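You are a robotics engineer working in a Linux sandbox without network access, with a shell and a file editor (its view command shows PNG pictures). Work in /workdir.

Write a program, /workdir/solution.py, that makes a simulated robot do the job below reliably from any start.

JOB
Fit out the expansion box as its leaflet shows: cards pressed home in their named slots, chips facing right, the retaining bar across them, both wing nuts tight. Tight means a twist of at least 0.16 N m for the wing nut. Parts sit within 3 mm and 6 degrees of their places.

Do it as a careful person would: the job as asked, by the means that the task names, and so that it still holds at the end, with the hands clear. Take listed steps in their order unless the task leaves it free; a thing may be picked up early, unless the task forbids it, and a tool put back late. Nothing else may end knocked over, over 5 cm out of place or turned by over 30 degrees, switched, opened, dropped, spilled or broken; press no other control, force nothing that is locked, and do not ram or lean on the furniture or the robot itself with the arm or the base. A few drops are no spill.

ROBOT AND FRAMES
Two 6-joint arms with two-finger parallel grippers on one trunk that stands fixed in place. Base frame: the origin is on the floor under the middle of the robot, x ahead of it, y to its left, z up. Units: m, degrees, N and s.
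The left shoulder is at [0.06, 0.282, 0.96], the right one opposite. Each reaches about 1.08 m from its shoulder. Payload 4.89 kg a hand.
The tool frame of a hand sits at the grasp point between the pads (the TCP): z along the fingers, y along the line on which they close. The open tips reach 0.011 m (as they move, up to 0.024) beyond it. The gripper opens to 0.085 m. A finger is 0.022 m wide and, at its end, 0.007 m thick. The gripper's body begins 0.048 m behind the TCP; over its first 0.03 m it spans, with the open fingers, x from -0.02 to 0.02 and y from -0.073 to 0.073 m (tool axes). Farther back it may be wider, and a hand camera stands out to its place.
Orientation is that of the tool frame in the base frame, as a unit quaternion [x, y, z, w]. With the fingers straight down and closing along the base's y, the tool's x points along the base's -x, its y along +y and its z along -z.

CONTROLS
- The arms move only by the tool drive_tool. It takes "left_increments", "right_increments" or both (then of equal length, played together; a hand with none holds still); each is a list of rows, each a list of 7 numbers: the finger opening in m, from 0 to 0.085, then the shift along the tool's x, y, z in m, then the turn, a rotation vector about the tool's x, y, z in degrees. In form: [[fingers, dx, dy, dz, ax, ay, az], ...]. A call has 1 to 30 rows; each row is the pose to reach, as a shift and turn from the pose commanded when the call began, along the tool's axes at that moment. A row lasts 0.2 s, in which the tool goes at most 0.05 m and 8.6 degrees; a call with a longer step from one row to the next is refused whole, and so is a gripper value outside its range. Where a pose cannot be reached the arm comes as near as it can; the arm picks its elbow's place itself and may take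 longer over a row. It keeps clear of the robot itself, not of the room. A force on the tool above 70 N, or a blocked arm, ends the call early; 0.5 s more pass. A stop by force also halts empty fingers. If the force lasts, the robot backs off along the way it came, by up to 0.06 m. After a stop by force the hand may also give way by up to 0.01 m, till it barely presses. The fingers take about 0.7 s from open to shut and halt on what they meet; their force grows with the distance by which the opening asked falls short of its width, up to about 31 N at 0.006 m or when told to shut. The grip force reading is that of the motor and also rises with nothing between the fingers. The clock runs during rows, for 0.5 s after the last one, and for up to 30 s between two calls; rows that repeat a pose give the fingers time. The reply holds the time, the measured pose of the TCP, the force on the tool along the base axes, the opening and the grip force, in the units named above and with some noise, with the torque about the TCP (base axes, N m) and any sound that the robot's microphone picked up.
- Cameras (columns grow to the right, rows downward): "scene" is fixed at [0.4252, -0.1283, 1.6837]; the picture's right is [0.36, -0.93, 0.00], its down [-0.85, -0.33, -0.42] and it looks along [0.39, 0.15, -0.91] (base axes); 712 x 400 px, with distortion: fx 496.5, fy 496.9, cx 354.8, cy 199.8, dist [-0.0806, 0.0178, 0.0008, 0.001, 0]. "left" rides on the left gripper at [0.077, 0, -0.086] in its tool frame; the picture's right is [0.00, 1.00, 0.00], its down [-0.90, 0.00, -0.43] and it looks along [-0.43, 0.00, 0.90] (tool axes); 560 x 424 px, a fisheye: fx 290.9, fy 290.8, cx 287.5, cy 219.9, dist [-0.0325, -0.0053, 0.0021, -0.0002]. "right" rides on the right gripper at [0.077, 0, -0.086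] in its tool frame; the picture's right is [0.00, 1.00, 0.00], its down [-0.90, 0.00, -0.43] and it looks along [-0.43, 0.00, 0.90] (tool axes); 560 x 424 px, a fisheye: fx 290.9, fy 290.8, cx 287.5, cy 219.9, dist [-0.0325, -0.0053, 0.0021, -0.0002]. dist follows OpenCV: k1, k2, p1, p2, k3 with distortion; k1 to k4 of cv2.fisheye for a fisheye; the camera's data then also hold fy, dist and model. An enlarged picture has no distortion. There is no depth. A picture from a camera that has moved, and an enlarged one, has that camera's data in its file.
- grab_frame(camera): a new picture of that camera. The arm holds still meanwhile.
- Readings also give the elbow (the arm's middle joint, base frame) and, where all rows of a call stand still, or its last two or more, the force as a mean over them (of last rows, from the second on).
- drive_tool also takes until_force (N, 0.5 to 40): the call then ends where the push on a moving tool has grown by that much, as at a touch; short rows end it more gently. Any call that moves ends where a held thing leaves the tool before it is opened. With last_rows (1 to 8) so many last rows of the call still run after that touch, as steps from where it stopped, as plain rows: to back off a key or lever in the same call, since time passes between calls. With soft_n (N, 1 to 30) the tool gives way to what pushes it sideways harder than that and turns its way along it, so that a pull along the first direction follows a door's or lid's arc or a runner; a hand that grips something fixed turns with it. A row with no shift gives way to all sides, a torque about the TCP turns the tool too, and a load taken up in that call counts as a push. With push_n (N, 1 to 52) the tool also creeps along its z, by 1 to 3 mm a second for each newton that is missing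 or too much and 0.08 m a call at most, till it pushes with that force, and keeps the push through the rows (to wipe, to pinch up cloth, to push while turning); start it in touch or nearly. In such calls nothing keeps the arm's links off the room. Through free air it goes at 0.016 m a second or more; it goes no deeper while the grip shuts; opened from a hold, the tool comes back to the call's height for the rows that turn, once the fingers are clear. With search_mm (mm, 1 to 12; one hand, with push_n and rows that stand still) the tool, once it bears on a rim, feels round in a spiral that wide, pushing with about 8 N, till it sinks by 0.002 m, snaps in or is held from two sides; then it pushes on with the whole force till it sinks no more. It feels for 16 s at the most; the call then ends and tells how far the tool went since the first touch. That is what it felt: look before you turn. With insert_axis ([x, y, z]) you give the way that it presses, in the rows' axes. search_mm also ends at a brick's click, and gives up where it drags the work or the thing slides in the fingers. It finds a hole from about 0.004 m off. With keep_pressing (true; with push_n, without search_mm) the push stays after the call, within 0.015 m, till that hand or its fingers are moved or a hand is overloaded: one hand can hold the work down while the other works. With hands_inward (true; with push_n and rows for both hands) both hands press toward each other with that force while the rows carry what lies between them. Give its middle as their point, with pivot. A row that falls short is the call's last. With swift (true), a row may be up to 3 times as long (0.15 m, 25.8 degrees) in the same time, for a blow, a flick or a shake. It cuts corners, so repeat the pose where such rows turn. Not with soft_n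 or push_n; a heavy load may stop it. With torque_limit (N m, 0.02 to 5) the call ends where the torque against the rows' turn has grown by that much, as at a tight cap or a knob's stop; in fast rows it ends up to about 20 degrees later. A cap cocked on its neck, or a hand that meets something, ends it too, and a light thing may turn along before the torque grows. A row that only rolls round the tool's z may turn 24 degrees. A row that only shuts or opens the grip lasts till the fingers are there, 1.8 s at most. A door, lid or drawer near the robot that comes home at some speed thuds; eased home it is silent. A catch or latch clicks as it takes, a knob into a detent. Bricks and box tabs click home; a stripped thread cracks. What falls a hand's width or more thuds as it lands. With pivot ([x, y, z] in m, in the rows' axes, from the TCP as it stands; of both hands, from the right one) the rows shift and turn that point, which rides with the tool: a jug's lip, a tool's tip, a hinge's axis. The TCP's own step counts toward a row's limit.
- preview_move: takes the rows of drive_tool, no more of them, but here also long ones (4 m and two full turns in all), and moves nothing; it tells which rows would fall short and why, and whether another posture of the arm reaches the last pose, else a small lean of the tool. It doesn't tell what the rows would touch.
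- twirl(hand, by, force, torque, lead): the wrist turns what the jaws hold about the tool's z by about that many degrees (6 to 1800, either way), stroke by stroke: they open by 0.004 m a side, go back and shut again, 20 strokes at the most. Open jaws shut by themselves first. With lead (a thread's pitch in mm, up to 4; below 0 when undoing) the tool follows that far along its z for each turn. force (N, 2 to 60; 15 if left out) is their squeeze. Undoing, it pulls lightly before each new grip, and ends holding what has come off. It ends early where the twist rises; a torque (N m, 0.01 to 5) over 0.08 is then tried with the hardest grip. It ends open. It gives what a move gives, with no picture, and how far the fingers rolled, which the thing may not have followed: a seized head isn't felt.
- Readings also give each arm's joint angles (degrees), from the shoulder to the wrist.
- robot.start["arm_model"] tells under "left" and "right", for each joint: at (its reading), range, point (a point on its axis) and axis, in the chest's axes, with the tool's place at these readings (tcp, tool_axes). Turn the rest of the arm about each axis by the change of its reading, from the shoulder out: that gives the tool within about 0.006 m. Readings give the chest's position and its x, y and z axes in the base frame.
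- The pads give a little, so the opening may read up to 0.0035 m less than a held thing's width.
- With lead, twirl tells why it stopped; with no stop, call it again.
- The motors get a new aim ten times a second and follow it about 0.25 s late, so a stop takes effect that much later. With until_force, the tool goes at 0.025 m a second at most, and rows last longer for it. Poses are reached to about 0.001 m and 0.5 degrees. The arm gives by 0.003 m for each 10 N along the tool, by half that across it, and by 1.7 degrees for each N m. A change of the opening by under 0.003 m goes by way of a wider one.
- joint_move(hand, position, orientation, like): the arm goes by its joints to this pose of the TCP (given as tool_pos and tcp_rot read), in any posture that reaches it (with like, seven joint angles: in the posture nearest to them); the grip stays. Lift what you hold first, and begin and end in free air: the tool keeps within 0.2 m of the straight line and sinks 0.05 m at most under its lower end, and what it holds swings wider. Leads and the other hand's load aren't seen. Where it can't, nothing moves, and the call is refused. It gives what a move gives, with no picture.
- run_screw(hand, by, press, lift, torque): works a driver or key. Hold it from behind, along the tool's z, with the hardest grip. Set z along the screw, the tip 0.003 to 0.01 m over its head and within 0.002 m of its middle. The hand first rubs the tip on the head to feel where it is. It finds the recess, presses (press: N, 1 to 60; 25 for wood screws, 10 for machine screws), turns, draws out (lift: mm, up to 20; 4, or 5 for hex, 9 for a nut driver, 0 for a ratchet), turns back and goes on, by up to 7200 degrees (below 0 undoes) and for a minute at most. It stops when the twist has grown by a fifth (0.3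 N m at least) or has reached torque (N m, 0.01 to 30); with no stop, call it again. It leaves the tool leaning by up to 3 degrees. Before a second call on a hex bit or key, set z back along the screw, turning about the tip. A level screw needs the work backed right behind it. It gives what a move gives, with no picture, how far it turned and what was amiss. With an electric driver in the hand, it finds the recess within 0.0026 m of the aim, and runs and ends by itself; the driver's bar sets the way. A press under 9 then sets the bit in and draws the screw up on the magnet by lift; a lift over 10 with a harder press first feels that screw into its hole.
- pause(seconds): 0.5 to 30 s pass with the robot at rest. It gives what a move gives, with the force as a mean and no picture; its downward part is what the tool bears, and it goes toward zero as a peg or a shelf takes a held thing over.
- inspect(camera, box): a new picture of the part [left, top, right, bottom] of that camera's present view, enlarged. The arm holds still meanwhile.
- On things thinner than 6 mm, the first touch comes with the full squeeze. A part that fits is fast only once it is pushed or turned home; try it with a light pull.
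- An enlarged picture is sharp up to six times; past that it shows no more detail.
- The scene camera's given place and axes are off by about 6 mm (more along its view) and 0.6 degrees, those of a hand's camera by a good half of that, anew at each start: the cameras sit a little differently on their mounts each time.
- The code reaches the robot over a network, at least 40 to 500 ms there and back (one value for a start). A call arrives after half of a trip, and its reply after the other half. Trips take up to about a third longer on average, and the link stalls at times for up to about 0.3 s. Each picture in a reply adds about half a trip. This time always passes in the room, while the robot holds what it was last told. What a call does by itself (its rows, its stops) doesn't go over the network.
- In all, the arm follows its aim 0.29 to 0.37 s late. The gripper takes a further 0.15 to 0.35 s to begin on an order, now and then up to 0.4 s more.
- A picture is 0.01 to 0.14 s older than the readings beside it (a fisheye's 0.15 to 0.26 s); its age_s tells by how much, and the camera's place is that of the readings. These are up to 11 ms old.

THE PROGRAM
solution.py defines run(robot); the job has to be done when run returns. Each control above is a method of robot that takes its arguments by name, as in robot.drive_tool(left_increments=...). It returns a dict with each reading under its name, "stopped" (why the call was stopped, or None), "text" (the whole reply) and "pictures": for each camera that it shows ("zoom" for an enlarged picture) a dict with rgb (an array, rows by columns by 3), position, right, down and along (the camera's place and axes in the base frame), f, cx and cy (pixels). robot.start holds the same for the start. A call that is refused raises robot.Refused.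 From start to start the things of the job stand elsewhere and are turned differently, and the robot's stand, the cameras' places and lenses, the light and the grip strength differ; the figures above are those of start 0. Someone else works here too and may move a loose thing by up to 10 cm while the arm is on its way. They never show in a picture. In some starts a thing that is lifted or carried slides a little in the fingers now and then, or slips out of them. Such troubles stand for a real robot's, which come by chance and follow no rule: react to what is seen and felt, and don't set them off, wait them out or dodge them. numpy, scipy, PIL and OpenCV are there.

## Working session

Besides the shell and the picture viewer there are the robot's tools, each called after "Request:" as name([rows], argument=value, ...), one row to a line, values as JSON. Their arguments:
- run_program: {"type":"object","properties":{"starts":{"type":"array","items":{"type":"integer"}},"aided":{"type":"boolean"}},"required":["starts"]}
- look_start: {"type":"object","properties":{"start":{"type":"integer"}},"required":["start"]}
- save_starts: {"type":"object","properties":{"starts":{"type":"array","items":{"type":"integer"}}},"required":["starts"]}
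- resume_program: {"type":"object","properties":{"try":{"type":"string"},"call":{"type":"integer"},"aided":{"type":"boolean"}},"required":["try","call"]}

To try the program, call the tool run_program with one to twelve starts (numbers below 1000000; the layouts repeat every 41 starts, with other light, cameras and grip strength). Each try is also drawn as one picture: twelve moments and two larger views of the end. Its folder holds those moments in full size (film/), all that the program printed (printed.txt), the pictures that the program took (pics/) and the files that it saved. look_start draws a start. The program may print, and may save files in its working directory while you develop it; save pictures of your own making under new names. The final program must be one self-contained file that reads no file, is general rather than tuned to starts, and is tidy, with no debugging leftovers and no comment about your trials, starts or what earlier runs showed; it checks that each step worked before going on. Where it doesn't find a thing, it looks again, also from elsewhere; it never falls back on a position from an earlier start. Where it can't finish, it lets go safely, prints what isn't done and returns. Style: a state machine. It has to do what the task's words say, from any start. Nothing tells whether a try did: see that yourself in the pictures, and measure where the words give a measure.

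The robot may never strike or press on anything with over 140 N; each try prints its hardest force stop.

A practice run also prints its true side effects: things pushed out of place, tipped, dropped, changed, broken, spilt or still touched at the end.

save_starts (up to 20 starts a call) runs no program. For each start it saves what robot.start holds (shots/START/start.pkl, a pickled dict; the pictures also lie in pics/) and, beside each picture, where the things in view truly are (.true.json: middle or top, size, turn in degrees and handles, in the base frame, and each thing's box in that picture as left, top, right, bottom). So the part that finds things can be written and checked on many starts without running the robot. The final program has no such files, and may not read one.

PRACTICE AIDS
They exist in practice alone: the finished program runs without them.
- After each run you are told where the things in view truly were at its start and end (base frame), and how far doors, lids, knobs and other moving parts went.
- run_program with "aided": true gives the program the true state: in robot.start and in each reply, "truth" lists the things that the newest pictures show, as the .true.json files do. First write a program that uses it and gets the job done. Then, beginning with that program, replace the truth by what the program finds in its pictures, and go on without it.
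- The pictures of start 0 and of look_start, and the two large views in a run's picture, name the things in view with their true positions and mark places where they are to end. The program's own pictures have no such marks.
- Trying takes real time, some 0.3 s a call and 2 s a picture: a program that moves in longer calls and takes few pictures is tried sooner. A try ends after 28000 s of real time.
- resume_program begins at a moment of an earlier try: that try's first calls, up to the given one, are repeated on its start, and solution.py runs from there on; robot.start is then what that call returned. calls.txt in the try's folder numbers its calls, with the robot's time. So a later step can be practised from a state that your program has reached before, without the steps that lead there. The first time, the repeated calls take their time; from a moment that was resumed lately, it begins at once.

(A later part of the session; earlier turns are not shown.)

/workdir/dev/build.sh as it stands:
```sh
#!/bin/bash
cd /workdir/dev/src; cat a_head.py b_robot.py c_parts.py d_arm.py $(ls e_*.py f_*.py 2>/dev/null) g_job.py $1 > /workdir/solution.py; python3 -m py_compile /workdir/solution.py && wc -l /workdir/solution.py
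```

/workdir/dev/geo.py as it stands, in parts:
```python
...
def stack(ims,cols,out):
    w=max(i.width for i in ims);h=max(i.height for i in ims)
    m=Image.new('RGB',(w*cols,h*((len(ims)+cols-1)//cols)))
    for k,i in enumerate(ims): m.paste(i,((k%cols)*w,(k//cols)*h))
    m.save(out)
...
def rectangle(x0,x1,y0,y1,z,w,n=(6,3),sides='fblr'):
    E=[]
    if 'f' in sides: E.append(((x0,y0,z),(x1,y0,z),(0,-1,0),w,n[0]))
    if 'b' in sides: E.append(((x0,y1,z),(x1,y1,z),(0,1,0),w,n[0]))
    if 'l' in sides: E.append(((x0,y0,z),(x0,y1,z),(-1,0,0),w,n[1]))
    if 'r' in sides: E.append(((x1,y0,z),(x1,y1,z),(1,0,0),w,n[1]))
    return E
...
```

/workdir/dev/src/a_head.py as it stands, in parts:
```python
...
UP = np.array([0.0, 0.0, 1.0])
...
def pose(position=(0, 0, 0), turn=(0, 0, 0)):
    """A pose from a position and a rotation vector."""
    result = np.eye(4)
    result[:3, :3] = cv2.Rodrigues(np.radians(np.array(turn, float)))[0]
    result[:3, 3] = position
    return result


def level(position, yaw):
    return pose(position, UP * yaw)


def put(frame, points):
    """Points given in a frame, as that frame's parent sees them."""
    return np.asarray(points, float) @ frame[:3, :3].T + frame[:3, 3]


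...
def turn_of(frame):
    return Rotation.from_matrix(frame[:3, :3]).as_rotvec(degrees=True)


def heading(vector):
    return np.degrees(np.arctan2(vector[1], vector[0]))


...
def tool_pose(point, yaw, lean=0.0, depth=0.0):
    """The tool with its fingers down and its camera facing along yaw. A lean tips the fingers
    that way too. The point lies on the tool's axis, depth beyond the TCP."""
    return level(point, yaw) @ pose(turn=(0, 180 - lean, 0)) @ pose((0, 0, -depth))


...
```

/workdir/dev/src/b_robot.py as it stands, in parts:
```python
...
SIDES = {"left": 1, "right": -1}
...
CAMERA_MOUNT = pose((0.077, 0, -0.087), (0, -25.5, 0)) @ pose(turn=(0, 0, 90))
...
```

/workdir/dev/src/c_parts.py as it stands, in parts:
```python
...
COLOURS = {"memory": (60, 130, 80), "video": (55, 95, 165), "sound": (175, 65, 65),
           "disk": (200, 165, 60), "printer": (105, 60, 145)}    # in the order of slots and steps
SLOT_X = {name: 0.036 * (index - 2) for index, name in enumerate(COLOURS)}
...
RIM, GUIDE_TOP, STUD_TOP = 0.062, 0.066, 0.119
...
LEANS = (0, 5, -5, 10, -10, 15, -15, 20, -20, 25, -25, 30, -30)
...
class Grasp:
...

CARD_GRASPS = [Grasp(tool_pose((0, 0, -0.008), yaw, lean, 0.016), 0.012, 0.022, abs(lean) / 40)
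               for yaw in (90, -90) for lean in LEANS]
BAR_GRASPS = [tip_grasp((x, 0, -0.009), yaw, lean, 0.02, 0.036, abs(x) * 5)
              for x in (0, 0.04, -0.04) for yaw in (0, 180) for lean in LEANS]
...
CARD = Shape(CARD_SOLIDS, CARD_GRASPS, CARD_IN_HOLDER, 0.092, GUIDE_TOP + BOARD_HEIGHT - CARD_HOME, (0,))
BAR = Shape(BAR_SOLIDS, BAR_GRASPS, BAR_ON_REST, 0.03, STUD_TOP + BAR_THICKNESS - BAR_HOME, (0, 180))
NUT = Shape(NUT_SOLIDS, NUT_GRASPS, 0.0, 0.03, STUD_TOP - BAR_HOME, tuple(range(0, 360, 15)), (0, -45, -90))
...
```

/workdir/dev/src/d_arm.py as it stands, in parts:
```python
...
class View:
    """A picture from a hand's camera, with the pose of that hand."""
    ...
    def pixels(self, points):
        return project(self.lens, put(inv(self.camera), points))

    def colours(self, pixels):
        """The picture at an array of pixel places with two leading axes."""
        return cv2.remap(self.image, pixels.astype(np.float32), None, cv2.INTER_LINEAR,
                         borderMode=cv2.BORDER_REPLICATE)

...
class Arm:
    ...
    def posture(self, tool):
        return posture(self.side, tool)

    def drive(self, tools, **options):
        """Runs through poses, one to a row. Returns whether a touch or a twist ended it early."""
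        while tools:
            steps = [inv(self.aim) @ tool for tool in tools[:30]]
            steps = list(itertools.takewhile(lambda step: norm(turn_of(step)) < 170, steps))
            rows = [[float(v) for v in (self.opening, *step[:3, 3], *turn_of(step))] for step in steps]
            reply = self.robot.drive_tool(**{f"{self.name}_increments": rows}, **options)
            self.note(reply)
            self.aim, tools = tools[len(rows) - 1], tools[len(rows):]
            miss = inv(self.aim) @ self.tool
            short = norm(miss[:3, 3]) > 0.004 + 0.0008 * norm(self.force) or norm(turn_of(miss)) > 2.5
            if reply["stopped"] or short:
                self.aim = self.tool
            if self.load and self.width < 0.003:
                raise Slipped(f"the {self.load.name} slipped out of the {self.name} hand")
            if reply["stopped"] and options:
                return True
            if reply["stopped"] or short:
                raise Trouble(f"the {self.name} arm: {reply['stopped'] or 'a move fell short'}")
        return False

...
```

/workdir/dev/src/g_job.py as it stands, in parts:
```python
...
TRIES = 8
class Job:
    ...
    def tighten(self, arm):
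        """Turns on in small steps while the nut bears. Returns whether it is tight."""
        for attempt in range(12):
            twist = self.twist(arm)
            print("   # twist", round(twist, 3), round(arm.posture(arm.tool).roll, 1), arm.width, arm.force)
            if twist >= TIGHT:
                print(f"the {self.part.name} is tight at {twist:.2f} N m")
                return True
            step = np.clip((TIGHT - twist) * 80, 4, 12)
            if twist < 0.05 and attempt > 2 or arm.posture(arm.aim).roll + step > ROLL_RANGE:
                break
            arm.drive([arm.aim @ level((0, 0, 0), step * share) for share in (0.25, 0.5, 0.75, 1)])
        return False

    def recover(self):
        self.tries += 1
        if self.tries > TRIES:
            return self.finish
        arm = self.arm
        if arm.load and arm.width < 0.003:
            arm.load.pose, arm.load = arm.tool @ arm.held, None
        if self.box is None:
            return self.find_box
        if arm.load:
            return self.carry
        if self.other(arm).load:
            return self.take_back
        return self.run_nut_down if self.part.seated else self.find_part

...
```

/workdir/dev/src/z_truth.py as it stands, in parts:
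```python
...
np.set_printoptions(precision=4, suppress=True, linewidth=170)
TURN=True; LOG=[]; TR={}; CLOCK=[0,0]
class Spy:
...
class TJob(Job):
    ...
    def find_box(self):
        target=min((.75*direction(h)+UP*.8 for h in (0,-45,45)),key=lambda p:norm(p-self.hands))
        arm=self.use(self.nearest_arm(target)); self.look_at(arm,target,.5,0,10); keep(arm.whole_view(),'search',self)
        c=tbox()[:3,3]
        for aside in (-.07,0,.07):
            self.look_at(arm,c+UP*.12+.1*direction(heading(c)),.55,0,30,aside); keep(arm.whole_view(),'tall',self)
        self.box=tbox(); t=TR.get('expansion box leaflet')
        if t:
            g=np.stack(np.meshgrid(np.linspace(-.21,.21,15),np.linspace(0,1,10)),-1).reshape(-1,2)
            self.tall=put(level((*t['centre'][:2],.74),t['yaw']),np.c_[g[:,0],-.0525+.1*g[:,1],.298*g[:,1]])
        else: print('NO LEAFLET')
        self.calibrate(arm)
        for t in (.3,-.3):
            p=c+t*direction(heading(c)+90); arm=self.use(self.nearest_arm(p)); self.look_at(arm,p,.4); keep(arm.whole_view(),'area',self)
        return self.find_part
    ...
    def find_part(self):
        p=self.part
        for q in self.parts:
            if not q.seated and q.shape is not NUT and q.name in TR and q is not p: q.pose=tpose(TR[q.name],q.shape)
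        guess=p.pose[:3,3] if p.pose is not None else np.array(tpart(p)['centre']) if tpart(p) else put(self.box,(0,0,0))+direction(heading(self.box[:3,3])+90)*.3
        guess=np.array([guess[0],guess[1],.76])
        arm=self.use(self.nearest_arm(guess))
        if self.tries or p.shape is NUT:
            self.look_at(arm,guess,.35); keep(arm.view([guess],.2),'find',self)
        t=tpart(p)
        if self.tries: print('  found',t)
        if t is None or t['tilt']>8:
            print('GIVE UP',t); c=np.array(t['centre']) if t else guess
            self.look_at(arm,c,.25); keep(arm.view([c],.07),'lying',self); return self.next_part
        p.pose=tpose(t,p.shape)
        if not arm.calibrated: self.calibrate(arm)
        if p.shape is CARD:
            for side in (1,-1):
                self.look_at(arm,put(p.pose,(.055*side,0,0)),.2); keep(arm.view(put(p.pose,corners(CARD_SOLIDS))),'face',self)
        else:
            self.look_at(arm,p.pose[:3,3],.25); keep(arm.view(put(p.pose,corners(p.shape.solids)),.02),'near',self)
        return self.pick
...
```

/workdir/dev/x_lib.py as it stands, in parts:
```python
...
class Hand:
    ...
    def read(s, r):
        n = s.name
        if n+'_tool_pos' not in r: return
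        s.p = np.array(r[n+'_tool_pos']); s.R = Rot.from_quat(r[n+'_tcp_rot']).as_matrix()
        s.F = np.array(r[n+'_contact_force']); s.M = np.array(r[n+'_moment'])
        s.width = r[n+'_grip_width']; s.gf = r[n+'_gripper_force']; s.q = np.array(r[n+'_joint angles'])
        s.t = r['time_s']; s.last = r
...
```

```bash
cd /workdir/dev && python3 - <<'E'
p='src/c_parts.py'; s=open(p).read()
a=s.index("CARD_GRASPS = "); b=s.index("BAR_GRASPS = ")
s=s[:a]+'''CARD_GRASPS = [Grasp(tool_pose((0, 0, -0.008), yaw, lean, depth), 0.012, 0.022, cost + abs(lean) / 40)
               for depth, cost in ((0.004, 0), (0.01, 0.2), (0.016, 0.5)) for yaw in (90, -90) for lean in LEANS]
'''+s[b:]
open(p,'w').write(s)
p='src/d_arm.py'; s=open(p).read()
s=s.replace("""            if reply["stopped"] or short:
                self.aim = self.tool
""","""            if short and not reply["stopped"]:
                print("   # short", miss[:3, 3], turn_of(miss), len(rows), len(tools), reply[f"{self.name}_joint angles"], rows[-1])
            if reply["stopped"] or short:
                self.aim = self.tool
""")
open(p,'w').write(s)
p='src/g_job.py'; s=open(p).read()
s=s.replace("if self.tries > TRIES:","if self.tries > TRIES or self.part is None:")
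s=s.replace("""            print("   # twist", round(twist, 3), round(arm.posture(arm.tool).roll, 1), arm.width, arm.force)\n""","")
open(p,'w').write(s)
p='src/z_truth.py'; s=open(p).read()
s=s.replace("TURN=True","TURN=False").replace("if self.tries: print('  found',t)","").replace("else: print('NO LEAFLET')","")
s=s.replace("        if t:\n            g=","        if not t: t=dict(centre=put(level(c,round(heading(c)/45)*45),(.17,0,0)),yaw=round(heading(c)/45)*45-90)\n        if t:\n            g=")
open(p,'w').write(s)
E
./build.sh z_truth.py
```

```text
989 /workdir/solution.py
```

Request:
run_program(starts=[1,8,9,10,11,12], aided=true)

```text
start 1: the program ran to its end; ended at 466 s after 274 calls; force stops 0; side effects: none; picture: runs/025_start1/film.png
truly, at the start (base frame, m): expansion box middle [0.841, -0.022, 0.8], turned -85.0 degrees; retaining bar middle [0.84, 0.172, 0.759], turned -11.0 degrees; memory card middle [0.797, -0.327, 0.788], turned -93.0 degrees; video card middle [0.804, -0.217, 0.788], turned 87.0 degrees; sound card middle [0.795, -0.363, 0.788], turned -93.0 degrees; disk card middle [0.801, -0.255, 0.788], turned -93.0 degrees; printer card middle [0.799, -0.289, 0.788], turned 87.0 degrees; wing nut middle [0.765, 0.298, 0.748], turned 0.0 degrees; wing nut middle [0.962, 0.296, 0.748], turned -12.0 degrees; bar rest middle [0.84, 0.172, 0.747], turned -101.0 degrees; card holder middle [0.799, -0.29, 0.752], turned -93.0 degrees; microswitch middle [0.633, -0.69, 0.745], turned 70.0 degrees
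truly, at the end (base frame, m): expansion box middle [0.841, -0.022, 0.8], turned -85.0 degrees; retaining bar middle [0.85, -0.021, 0.849], turned -85.0 degrees; memory card middle [0.843, 0.051, 0.801], turned -85.0 degrees; video card middle [0.846, 0.015, 0.801], turned -85.0 degrees; sound card middle [0.849, -0.021, 0.801], turned -85.0 degrees; disk card middle [0.853, -0.057, 0.801], turned -85.0 degrees; printer card middle [0.856, -0.093, 0.801], turned -85.0 degrees; wing nut middle [0.84, 0.082, 0.867], turned -145.0 degrees; wing nut middle [0.96, 0.277, 0.746], turned -14.0 degrees; folded club t-shirt middle [0.582, 0.588, 0.771], turned -89.0 degrees; folded club t-shirt middle [0.585, 0.592, 0.75], turned -91.0 degrees
   # slid [198.4, 116] sound card [-0.0497 -0.2125  2.651 ] 1
   # slid [244.1, 146] disk card [-0.4129  0.0081  5.4608] 1
   # [339.0, 200] stopped: stopped in row 9 (left hand): the held thing left the tool; the commanded pose is now the measured one
TROUBLE [339.0, 200] the retaining bar slipped out of the left hand
   # slid [407.7, 244] left wing nut [ 0.0804 -0.4341  2.1026] 0
TROUBLE [451.5, 267] the right wing nut slipped out of the left hand
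   # [452.5, 268] stopped: stopped in row 1 (left hand): the held thing left the tool; the commanded pose is now the measured one
TROUBLE [452.5, 268] the left arm: stopped in row 1 (left hand): the held thing left the tool; the commanded pose is now the measured one
GIVE UP {'name': 'wing nut', 'centre': [0.96, 0.277, 0.746], 'size': [0.033, 0.013, 0.017], 'yaw': -14.0, 'tilt': 90, 'foot_top_z': [0.735, 0.757]}
[460.9, 273] finish None left
the expansion box is fitted out

start 8: the program ran to its end; ended at 453 s after 311 calls; force stops 0; side effects: none; picture: runs/025_start8/film.png
truly, at the start (base frame, m): expansion box middle [0.748, -0.057, 0.8], turned -77.0 degrees; retaining bar middle [0.733, 0.121, 0.759], turned 4.0 degrees; memory card middle [0.717, -0.369, 0.788], turned -84.0 degrees; video card middle [0.707, -0.259, 0.788], turned 96.0 degrees; sound card middle [0.721, -0.405, 0.788], turned -84.0 degrees; disk card middle [0.71, -0.297, 0.788], turned -84.0 degrees; printer card middle [0.714, -0.331, 0.788], turned 96.0 degrees; wing nut middle [0.727, 0.289, 0.748], turned 142.0 degrees; wing nut middle [0.864, 0.361, 0.748], turned -99.0 degrees; card holder middle [0.714, -0.332, 0.752], turned -84.0 degrees; bar rest middle [0.733, 0.121, 0.747], turned -86.0 degrees; microswitch middle [0.533, -0.69, 0.745], turned 70.0 degrees; stick shaft middle [0.699, -0.755, 0.788], turned -90.0 degrees; gate plate middle [0.659, -0.755, 0.761], turned -90.0 degrees; parts rest middle [0.677, -0.755, 0.749], turned -90.0 degrees; microswitch middle [0.585, -0.751, 0.745], turned 10.0 degrees
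truly, at the end (base frame, m): expansion box middle [0.748, -0.057, 0.8], turned -77.0 degrees; retaining bar middle [0.757, -0.054, 0.849], turned -77.0 degrees; memory card middle [0.74, 0.015, 0.801], turned -77.0 degrees; video card middle [0.748, -0.021, 0.801], turned -77.0 degrees; sound card middle [0.756, -0.055, 0.801], turned -77.0 degrees; disk card middle [0.764, -0.09, 0.801], turned -77.0 degrees; printer card middle [0.772, -0.125, 0.801], turned -77.0 degrees; wing nut middle [0.733, 0.046, 0.867], turned 28.0 degrees; wing nut middle [0.779, -0.157, 0.867], turned 178.0 degrees; folded club t-shirt middle [0.482, 0.588, 0.771], turned -89.0 degrees; folded club t-shirt middle [0.485, 0.592, 0.75], turned -91.0 degrees; card holder middle [0.714, -0.332, 0.752], turned -84.0 degrees
   # slid [85.0, 57] memory card [-0.5896  2.0475 -0.0035] 1
[132.5, 96] hand_over video card right
   # jolt 17.8 of 17.8 [ 0.7  0.6 -0.3]
   # jolt 0.2 of 17.8 [ 0.1 -0.7  0.5]
   # slid [371.9, 258] left wing nut [ 0.1    -0.0582  0.2058] 3
   # slid [377.9, 264] left wing nut [0.0536 0.0304 0.3057] 3
   # moved [400.3, 277] right wing nut [-0.061  0.024  0.   ] 0.0 0
TROUBLE [400.3, 277] the right wing nut is not where it was
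[447.8, 310] finish None left
the expansion box is fitted out

start 9: the program ran to its end; ended at 495 s after 281 calls; force stops 0; side effects: none; picture: runs/025_start9/film.png
truly, at the start (base frame, m): expansion box middle [0.763, -0.102, 0.8], turned -82.0 degrees; retaining bar middle [0.826, 0.115, 0.759], turned -4.0 degrees; memory card middle [0.823, -0.433, 0.788], turned -88.0 degrees; video card middle [0.818, -0.322, 0.788], turned 92.0 degrees; sound card middle [0.825, -0.469, 0.788], turned -88.0 degrees; disk card middle [0.82, -0.361, 0.788], turned -88.0 degrees; printer card middle [0.822, -0.394, 0.788], turned 92.0 degrees; wing nut middle [0.867, 0.186, 0.748], turned -161.0 degrees; wing nut middle [0.942, 0.244, 0.748], turned -115.0 degrees; card holder middle [0.822, -0.395, 0.752], turned -88.0 degrees; bar rest middle [0.826, 0.115, 0.747], turned -94.0 degrees; expansion box leaflet middle [0.984, -0.153, 0.889], turned -93.0 degrees; microswitch middle [0.583, -0.74, 0.745], turned 70.0 degrees
truly, at the end (base frame, m): expansion box middle [0.763, -0.102, 0.8], turned -82.0 degrees; retaining bar middle [0.772, -0.102, 0.849], turned -82.0 degrees; memory card middle [0.761, -0.03, 0.801], turned -82.0 degrees; video card middle [0.766, -0.066, 0.801], turned -82.0 degrees; sound card middle [0.771, -0.101, 0.801], turned -82.0 degrees; disk card middle [0.776, -0.137, 0.801], turned -82.0 degrees; printer card middle [0.781, -0.173, 0.801], turned -82.0 degrees; wing nut middle [0.757, 0.002, 0.867], turned -158.0 degrees; wing nut middle [0.785, -0.204, 0.867], turned -171.0 degrees; folded club t-shirt middle [0.532, 0.538, 0.771], turned -89.0 degrees; folded club t-shirt middle [0.535, 0.542,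 0.75], turned -91.0 degrees
   # slid [189.1, 108] sound card [0.5328 2.3218 0.1093] 0
   # short [0.0048 0.0014 0.0012] [-0.2292 -0.2292 -0.3438] 20 0 [-17.9, -10.6, 0.0, 103.1, 92.6, 89.7, -18.2] [0.085, 0.5093529414158144, -0.2519440246748208, -0.20623587092621165, 4.277903784180679e-15, -1.1279257024903124e-30, 34.93173531469744]
TROUBLE [302.4, 172] the right arm: a move fell short
   # short [-0.004  -0.0071  0.0016] [0.328  0.1032 0.128 ] 18 0 [25.4, 53.7, 0.0, 31.2, 84.8, 90.3, -9.4] [0.085, -0.25519899770819604, 0.4771321605061473, 0.11585868468664362, 0.15212875382973462, 0.2918120494415118, -34.58786830049203]
TROUBLE [307.0, 173] the right arm: a move fell short
   # short [-0.0044 -0.0016 -0.0005] [ 0.0548 -0.165   0.1294] 19 0 [12.7, 53.4, 0.0, 61.1, 119.7, 90.8, 8.5] [0.036, -0.32656340558993846, -0.30503939715673556, 0.30185891193180425, 0.1745329071967179, -4.997968536688803, 3.9974607869197207]
TROUBLE [321.9, 179] the left arm: a move fell short
   # jolt 19.0 of 18.5 [ 0.1 -0.4  0.6]
   # short [ 0.002   0.0037 -0.0035] [ 0.3196 -0.2619  0.1933] 11 0 [1.7, 51.1, 0.0, 35.4, 86.8, 89.6, -9.8] [0.085, 0.18733769326437, 0.21304038021416094, -0.07883787857484426, 0.42798164993325877, 0.04247277537496825, -55.87016249690397]
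TROUBLE [422.0, 242] the left arm: a move fell short
   # short [-0.0009 -0.0028  0.005 ] [-0.0352 -0.143   0.0027] 11 0 [-0.6, 57.3, 0.0, 67.5, 152.4, 77.5, -22.4] [0.046, -0.019534315225240295, 0.001151909701192888, 0.08408489448145484, 3.590434401408795, -29.855296264106666, 13.399683607300775]
TROUBLE [432.1, 247] the left arm: a move fell short
[488.8, 280] finish None left
the expansion box is fitted out

start 10: the program ran to its end; ended at 560 s after 382 calls; force stops 0; side effects: none; picture: runs/025_start10/film.png
truly, at the start (base frame, m): expansion box middle [0.826, 0.021, 0.8], turned 105.0 degrees; retaining bar middle [0.885, 0.228, 0.759], turned -1.0 degrees; memory card middle [0.898, -0.339, 0.788], turned -77.0 degrees; video card middle [0.874, -0.231, 0.788], turned 103.0 degrees; sound card middle [0.906, -0.374, 0.788], turned -77.0 degrees; disk card middle [0.882, -0.269, 0.788], turned -77.0 degrees; printer card middle [0.89, -0.301, 0.788], turned 103.0 degrees; wing nut middle [0.737, 0.302, 0.748], turned 90.0 degrees; wing nut middle [0.97, 0.328, 0.748], turned -79.0 degrees; bar rest middle [0.885, 0.228, 0.747], turned -91.0 degrees
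truly, at the end (base frame, m): expansion box middle [0.826, 0.021, 0.8], turned 105.0 degrees; retaining bar middle [0.818, 0.019, 0.849], turned -75.0 degrees; memory card middle [0.836, -0.051, 0.801], turned 105.0 degrees; video card middle [0.827, -0.016, 0.801], turned 105.0 degrees; sound card middle [0.818, 0.019, 0.801], turned 105.0 degrees; disk card middle [0.808, 0.054, 0.801], turned 105.0 degrees; printer card middle [0.799, 0.088, 0.801], turned 105.0 degrees; wing nut middle [0.844, -0.082, 0.867], turned 15.0 degrees; wing nut middle [0.791, 0.119, 0.867], turned -150.0 degrees; folded club t-shirt middle [0.582, 0.638, 0.771], turned -89.0 degrees; folded club t-shirt middle [0.585, 0.642, 0.75], turned -91.0 degrees
   # slid [101.0, 61] memory card [ 0.0443 -0.177   4.9005] 0
   # slid [141.6, 93] video card [ 0.6616 -0.0434  6.9706] 1
   # slid [226.4, 149] disk card [-0.8928  1.8648  0.6129] 0
   # slid [279.2, 184] printer card [ 0.2919 -0.1359  3.8037] 2
TROUBLE [295.0, 195] the printer card does not sit in its place
   # short [ 0.002  -0.0017  0.0037] [-0.      0.      0.0029] 2 0 [14.7, 50.0, 0.0, 57.4, 107.4, 90.0, 30.1] [0.022, 2.7285835261903202e-05, -0.0004070079645339397, -0.000560000000000116, -8.897398462604978e-18, -5.613362737923408e-15, -0.14530554391355702]
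TROUBLE [314.9, 207] the left arm: a move fell short
   # slid [347.0, 234] printer card [ 0.0628 -0.3635 -0.1039] 3
TROUBLE [354.9, 239] the printer card does not sit in its place
   # slid [378.4, 257] printer card [1.1096 0.1265 6.1002] 0
   # [410.6, 282] stopped: stopped in row 3 (left hand): the held thing left the tool; the commanded pose is now the measured one
TROUBLE [410.6, 282] the retaining bar slipped out of the left hand
   # jolt 12.2 of 18.3 [ 0.6 -0.3  0.5]
   # jolt 0.1 of 18.3 [-0.4 -0.1  1.2]
   # slid [443.9, 309] retaining bar [-0.8091 -0.4019  0.0088] 4
   # moved [447.6, 312] retaining bar [-0.0002 -0.0009 -0.007 ] -0.20526300757997262 0
TROUBLE [536.0, 369] the right wing nut did not take its thread
   # slid [540.7, 372] right wing nut [-0.1265  0.3642  0.5313] 4
   # slid [542.6, 374] right wing nut [-0.2115  0.3623  0.0386] 4
[555.5, 381] finish None left
the expansion box is fitted out

start 11: the program ran to its end; ended at 478 s after 315 calls; force stops 0; side effects: none; picture: runs/025_start11/film.png
truly, at the start (base frame, m): expansion box middle [0.789, 0.1, 0.8], turned -65.0 degrees; retaining bar middle [0.812, 0.352, 0.759], turned -10.0 degrees; memory card middle [0.792, -0.234, 0.788], turned -84.0 degrees; video card middle [0.781, -0.124, 0.788], turned 96.0 degrees; sound card middle [0.796, -0.27, 0.788], turned -84.0 degrees; disk card middle [0.785, -0.162, 0.788], turned -84.0 degrees; printer card middle [0.788, -0.196, 0.788], turned 96.0 degrees; wing nut middle [0.743, 0.432, 0.748], turned -69.0 degrees; wing nut middle [0.983, 0.366, 0.748], turned 23.0 degrees; card holder middle [0.789, -0.197, 0.752], turned -84.0 degrees
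truly, at the end (base frame, m): expansion box middle [0.789, 0.1, 0.8], turned -65.0 degrees; retaining bar middle [0.796, 0.104, 0.849], turned -65.0 degrees; memory card middle [0.766, 0.169, 0.801], turned -65.0 degrees; video card middle [0.781, 0.136, 0.801], turned -65.0 degrees; sound card middle [0.796, 0.103, 0.801], turned -65.0 degrees; disk card middle [0.812, 0.071, 0.801], turned -65.0 degrees; printer card middle [0.827, 0.038, 0.801], turned -65.0 degrees; wing nut middle [0.752, 0.198, 0.867], turned -140.0 degrees; wing nut middle [0.84, 0.009, 0.867], turned 25.0 degrees; microswitch middle [0.583, -0.54, 0.745], turned 70.0 degrees; microswitch middle [0.574, -0.609, 0.745], turned -165.0 degrees; microswitch middle [0.635, -0.601, 0.745], turned 10.0 degrees
   # short [0.0034 0.     0.0036] [-0.2292 -0.2292 -0.1146] 15 0 [-18.0, -10.4, 0.0, 103.3, 93.0, 89.7, -18.2] [0.085, 0.3633741551287807, -0.13864967643079396, -0.1857886967409691, 2.2493858865365555e-15, 0.0, 18.367629655364027]
TROUBLE [109.8, 74] the right arm: a move fell short
   # short [0.0018 0.0027 0.0052] [-0.0547  0.1171  0.0215] 22 0 [30.0, 62.1, 0.0, 38.6, 108.8, 95.8, 35.6] [0.022, -0.2803092123408778, -0.544072604708643, 0.25306076898795105, -0.5235982890225408, -9.990850522299695, -5.98475582916399]
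TROUBLE [127.1, 82] the left arm: a move fell short
   # slid [168.8, 106] video card [ 0.9561 -0.3019  6.2291] 0
   # short [-0.0035 -0.0028 -0.0033] [-0.1488 -0.0972  0.2885] 2 0 [26.9, 59.8, 0.0, 40.0, 109.7, 90.4, 1.8] [0.0, 0.002360641491084836, 0.0017590066595042642, 0.0023491374441884094, 0.2129502384195387, 0.23531756058009998, -0.3518938528240085]
TROUBLE [209.2, 133] the right arm: a move fell short
   # slid [210.9, 136] sound card [ 0.6942 -0.1792  4.5454] 0
   # jolt 11.5 of 31.2 [-1.6  0.7  0.3]
   # slid [282.7, 191] printer card [-1.0648 -1.1394  9.2998] 1
[282.7, 191] hand_over printer card right
TROUBLE [412.4, 273] the left wing nut did not take its thread
   # slid [417.2, 276] left wing nut [ 0.6569 -0.0595 -0.1007] 4
   # slid [419.7, 279] left wing nut [ 0.0798 -0.1523  0.197 ] 4
[472.9, 314] finish None left
the expansion box is fitted out

start 12: the program ran to its end; ended at 373 s after 262 calls; force stops 0; side effects: none; picture: runs/025_start12/film.png
truly, at the start (base frame, m): expansion box middle [0.858, -0.084, 0.8], turned -101.0 degrees; retaining bar middle [0.858, 0.107, 0.759], turned -11.0 degrees; memory card middle [0.813, -0.406, 0.788], turned -99.0 degrees; video card middle [0.829, -0.297, 0.788], turned 81.0 degrees; sound card middle [0.807, -0.442, 0.788], turned -99.0 degrees; disk card middle [0.824, -0.335, 0.788], turned -99.0 degrees; printer card middle [0.819, -0.368, 0.788], turned 81.0 degrees; wing nut middle [0.837, 0.265, 0.748], turned -65.0 degrees; wing nut middle [0.889, 0.182, 0.748], turned 58.0 degrees; bar rest middle [0.858, 0.107, 0.747], turned -101.0 degrees; card holder middle [0.818, -0.37, 0.752], turned -99.0 degrees; expansion box leaflet middle [1.041, -0.066, 0.889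], turned -89.0 degrees
truly, at the end (base frame, m): expansion box middle [0.857, -0.084, 0.8], turned -101.0 degrees; retaining bar middle [0.866, -0.085, 0.849], turned 79.0 degrees; memory card middle [0.879, -0.015, 0.801], turned -101.0 degrees; video card middle [0.872, -0.05, 0.801], turned -101.0 degrees; sound card middle [0.865, -0.086, 0.801], turned -101.0 degrees; disk card middle [0.858, -0.121, 0.801], turned -101.0 degrees; printer card middle [0.851, -0.156, 0.801], turned -101.0 degrees; wing nut middle [0.885, 0.017, 0.867], turned -162.0 degrees; wing nut middle [0.845, -0.187, 0.867], turned 5.0 degrees; folded club t-shirt middle [0.582, 0.538, 0.771], turned -89.0 degrees; folded club t-shirt middle [0.585, 0.542, 0.75], turned -91.0 degrees
[367.7, 261] finish None left
the expansion box is fitted out
```

```bash
cd /workdir/dev && cat > show2.py <<'E'
import sys,pickle
from PIL import Image, ImageDraw
from geo import stack
cols,scale=int(sys.argv[1]),float(sys.argv[2]); ims=[]
for a in sys.argv[3:]:
    run,tag,part,*k=a.split(':')
    L=pickle.load(open(f'/workdir/runs/{run}/log.pkl','rb'))
    es=[(i,e) for i,e in enumerate(L) if (e['tag']==tag or str(i)==tag) and part in e['part']]
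    if k: es=[es[int(j)] for j in k[0].split(',')]
    for i,e in es:
        im=Image.fromarray(e['pic']['rgb']); im=im.resize((int(im.width*scale),int(im.height*scale)),Image.LANCZOS)
        ImageDraw.Draw(im).text((3,3),f"{run} {i} {e['tag']}",fill='cyan'); ims.append(im)
stack(ims,cols,'/workdir/view/a.png')
E
python3 show2.py 4 0.57 025_start1:lying: 024_start1:lying: 025_start1:near:nut:0 025_start1:part:nut:0 025_start1:held:nut:0,2 025_start9:held:nut:-1 025_start10:held:nut:-1 025_start1:part:bar:0,-1 025_start1:held:bar:0,-2
```

```text
(no output)
```

View /workdir/view/a.png

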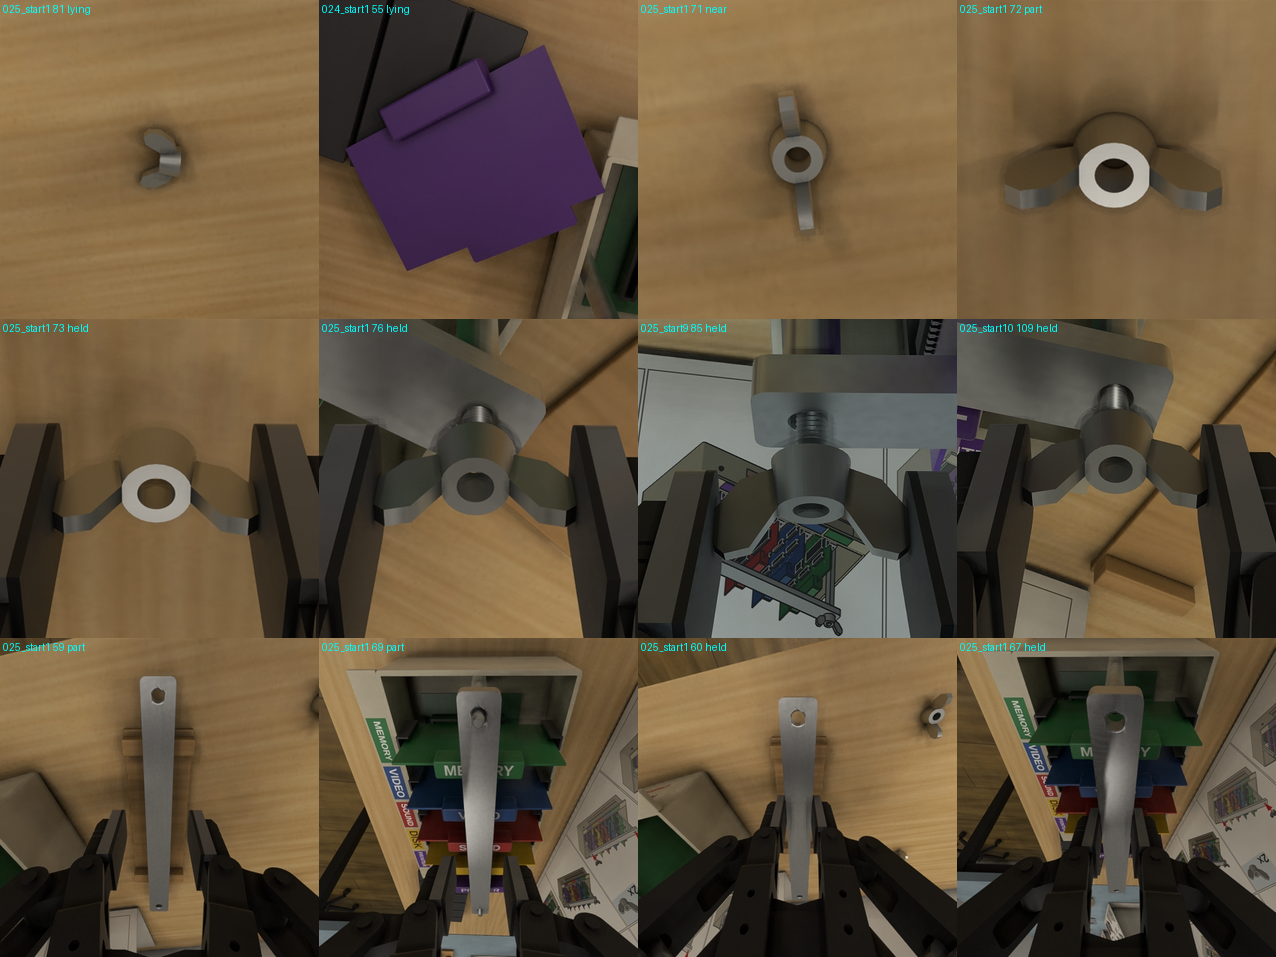

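```bash
cd /workdir/dev && cat > off.py <<'E'
"offline harness: load the sources, make Views out of logs"
import glob,os,pickle,types,time,sys
SRC=['a_head.py','b_robot.py','c_parts.py','d_arm.py']+sorted(os.path.basename(p) for p in glob.glob('/workdir/dev/src/[ef]_*.py'))+['g_job.py']
for n in SRC: exec(compile(open('/workdir/dev/src/'+n).read(),n,'exec'))
from PIL import Image, ImageDraw
from geo import stack
np.set_printoptions(precision=4,suppress=True,linewidth=170)
class FArm:
    def __init__(s,name): s.name=name; s.mount=CAMERA_MOUNT; s.balance=np.ones(3,np.float32)
def load(run):
    L=pickle.load(open(f'/workdir/runs/{run}/log.pkl','rb')); return L,{n:FArm(n) for n in SIDES}
def mk(e,arms):
    a=arms[e['hand']]; a.tool=e['tool']; a.width=e['width']; v=View(a,e['pic']); v.e=e; return v
def tr(e,name): return [t for t in e['truth'] if t['name']==name]
def tbox(L,e=None):
    for x in ([e] if e else [])+L:
        t=tr(x,'expansion box')
        if t: return level((*t[0]['centre'][:2],.74),t[0]['yaw'])@pose((0,.0085,0))
def tpose(t,shape):
    c=np.array(t['centre'],float); return level(c+UP*{CARD:.043,BAR:.004,NUT:-.0083}[shape],t['yaw'])
def draw(v,pts,scale=1,label='',col='magenta',im=None):
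    if im is None:
        im=Image.fromarray(np.clip(v.image,0,255).astype(np.uint8)); im=im.resize((int(im.width*scale),int(im.height*scale)),Image.LANCZOS)
    d=ImageDraw.Draw(im)
    if len(pts):
        for u in (v.pixels(pts)+.5)*scale: d.rectangle([u[0]-.6,u[1]-.6,u[0]+.4,u[1]+.4],fill=col)
    d.text((3,3),label,fill='cyan'); return im
RUNS=sorted(os.path.basename(os.path.dirname(p)) for p in glob.glob('/workdir/runs/02[45]_*/log.pkl'))
E
cat > v1.py <<'E'
from off import *
def col(v,P): return np.median(v.colours(v.pixels(np.array(P))[None])[0],0)
def ch(c): return f"{c[0]/c.sum():.2f},{c[2]/c.sum():.2f},{c.mean():3.0f}"
for run in RUNS:
    L,arms=load(run); B=tbox(L)
    for hand in SIDES:
        es=[e for e in L if e['tag']=='cal' and e['hand']==hand]
        if not es: continue
        v=mk(es[0],arms)
        cream=col(v,put(B,[(s*x,-.07,RIM) for s in(1,-1) for x in(.098,.102,.106)])); k=cream.mean()/cream
        out=[run[4:],hand[0],cream.astype(int),'wood',ch(col(v,put(B,[(x,y,0) for x in(-.14,.14) for y in(-.02,0,.02)]+[(0,-.1,0)]))*k)]
        for n,c in COLOURS.items():
            P=put(B,[(SLOT_X[n]+x,y,RIM) for x in np.linspace(-.014,.014,15) for y in np.linspace(-.076,-.067,8)])
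            C=v.colours(v.pixels(P)[None])[0]*k; sat=np.ptp(C,axis=1); out+=[n[0],ch(C[sat>np.percentile(sat,70)].mean(0))]
        print(*out)
        if hand=='right':
            out=['      cards']
            for n in COLOURS:
                e=[e for e in L if e['tag']=='part' and n in e['part']][0]; v=mk(e,arms); T=tpose(tr(e,n+' card')[0],CARD)
                P=put(T,[(x,y,0) for x in np.linspace(-.004,.004,9) for y in np.linspace(-.024,.024,20)])
                C=v.colours(v.pixels(P)[None])[0]*k; sat=np.ptp(C,axis=1); out+=[n[0],ch(C[sat>np.percentile(sat,70)].mean(0))]
            e=[e for e in L if e['tag']=='near' and 'bar' in e['part']][0]; v=mk(e,arms); T=tpose(tr(e,'retaining bar')[0],BAR)
            print(*out,'bar',ch(col(v,put(T,[(x,0,0) for x in np.linspace(-.09,.09,11)]))*k))
E
python3 v1.py
```

```text
start1 l [143 133 111] wood 0.40,0.26, 92 m 0.22,0.32, 55 v 0.20,0.51, 69 s 0.56,0.22, 65 d 0.46,0.15,107 p 0.30,0.49, 77
start1 r [143 130 108] wood 0.35,0.31, 57 m 0.24,0.33, 77 v 0.22,0.49, 88 s 0.53,0.24, 72 d 0.46,0.15, 98 p 0.30,0.50, 62
      cards m 0.38,0.27, 90 v 0.19,0.53, 68 s 0.60,0.20, 56 d 0.49,0.10, 87 p 0.30,0.50, 62 bar 0.30,0.37,115
start7 l [160 140 108] wood 0.40,0.29, 80 m 0.22,0.32, 58 v 0.24,0.46, 97 s 0.54,0.19, 66 d 0.47,0.13, 95 p 0.30,0.50, 81
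start7 r [143 131 105] wood 0.34,0.32, 50 m 0.21,0.31, 49 v 0.21,0.50, 69 s 0.60,0.20, 57 d 0.46,0.15,101 p 0.30,0.49, 81
      cards m 0.24,0.33, 66 v 0.17,0.54, 68 s 0.60,0.20, 57 d 0.49,0.10, 91 p 0.30,0.50, 62 bar 0.32,0.36,111
start8 l [192 188 159] wood 0.39,0.28,119 m 0.24,0.33, 90 v 0.22,0.49,104 s 0.52,0.25, 99 d 0.45,0.17,144 p 0.30,0.47,110
start8 r [170 160 133] wood 0.34,0.32,130 m 0.24,0.33, 91 v 0.22,0.49,103 s 0.53,0.24, 82 d 0.45,0.16,116 p 0.30,0.49, 78
      cards m 0.30,0.29, 77 v 0.17,0.54, 76 s 0.59,0.21, 63 d 0.49,0.10,102 p 0.30,0.47, 91 bar 0.30,0.37,126
start1 l [144 134 112] wood 0.40,0.26, 92 m 0.22,0.32, 55 v 0.20,0.51, 69 s 0.56,0.23, 65 d 0.46,0.15,107 p 0.30,0.49, 77
start1 r [143 130 108] wood 0.35,0.31, 56 m 0.24,0.33, 77 v 0.23,0.48, 90 s 0.53,0.24, 72 d 0.46,0.15, 98 p 0.30,0.50, 62
      cards m 0.39,0.26, 92 v 0.18,0.53, 52 s 0.55,0.21, 51 d 0.50,0.10, 74 p 0.31,0.49, 58 bar 0.30,0.37,107
start10 l [141 132 107] wood 0.39,0.27,102 m 0.21,0.32, 52 v 0.22,0.48, 80 s 0.60,0.20, 52 d 0.47,0.13, 94 p 0.30,0.51, 72
start10 r [151 142 116] wood 0.35,0.30, 59 m 0.22,0.31, 53 v 0.21,0.50, 75 s 0.59,0.21, 61 d 0.46,0.14,111 p 0.30,0.49, 86
      cards m 0.26,0.34, 80 v 0.17,0.55, 68 s 0.53,0.25, 61 d 0.49,0.10, 85 p 0.30,0.51, 67 bar 0.31,0.37,115
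start11 l [173 159 130] wood 0.40,0.26,108 m 0.23,0.32, 76 v 0.20,0.52, 81 s 0.56,0.22, 75 d 0.45,0.16,123 p 0.30,0.47, 94
start11 r [201 182 150] wood 0.37,0.28,147 m 0.24,0.32, 99 v 0.21,0.50,109 s 0.54,0.23, 98 d 0.47,0.14,141 p 0.30,0.49, 96
      cards m 0.36,0.28,118 v 0.17,0.54, 71 s 0.58,0.21, 75 d 0.49,0.11,100 p 0.30,0.50, 79 bar 0.31,0.36,111
start12 l [147 143 133] wood 0.39,0.27, 94 m 0.21,0.32, 57 v 0.19,0.53, 66 s 0.57,0.22, 64 d 0.46,0.15,110 p 0.30,0.48, 88
start12 r [145 145 137] wood 0.40,0.26, 67 m 0.23,0.33, 77 v 0.20,0.51, 83 s 0.53,0.25, 76 d 0.45,0.16,105 p 0.30,0.50, 72
      cards m 0.20,0.32, 51 v 0.19,0.53, 67 s 0.60,0.21, 58 d 0.48,0.12,106 p 0.30,0.51, 65 bar 0.31,0.36,118
start8 l [192 187 159] wood 0.39,0.28,118 m 0.24,0.33, 92 v 0.23,0.48,108 s 0.51,0.25,100 d 0.45,0.17,145 p 0.30,0.47,111
start8 r [171 162 135] wood 0.35,0.31,129 m 0.25,0.33, 95 v 0.23,0.48,104 s 0.52,0.25, 84 d 0.45,0.16,116 p 0.30,0.49, 78
      cards m 0.31,0.29, 81 v 0.18,0.54, 69 s 0.58,0.21, 60 d 0.49,0.10, 86 p 0.33,0.41, 92 bar 0.30,0.37,123
start9 l [149 156 144] wood 0.40,0.26,104 m 0.22,0.32, 68 v 0.18,0.53, 77 s 0.55,0.24, 81 d 0.45,0.17,127 p 0.30,0.49, 93
start9 r [178 174 156] wood 0.39,0.27, 80 m 0.24,0.33, 99 v 0.21,0.50,101 s 0.53,0.24, 88 d 0.45,0.16,123 p 0.30,0.49, 86
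      cards m 0.21,0.32, 62 v 0.17,0.55, 64 s 0.60,0.20, 67 d 0.49,0.11,102 p 0.30,0.47, 93 bar 0.31,0.36,141
```

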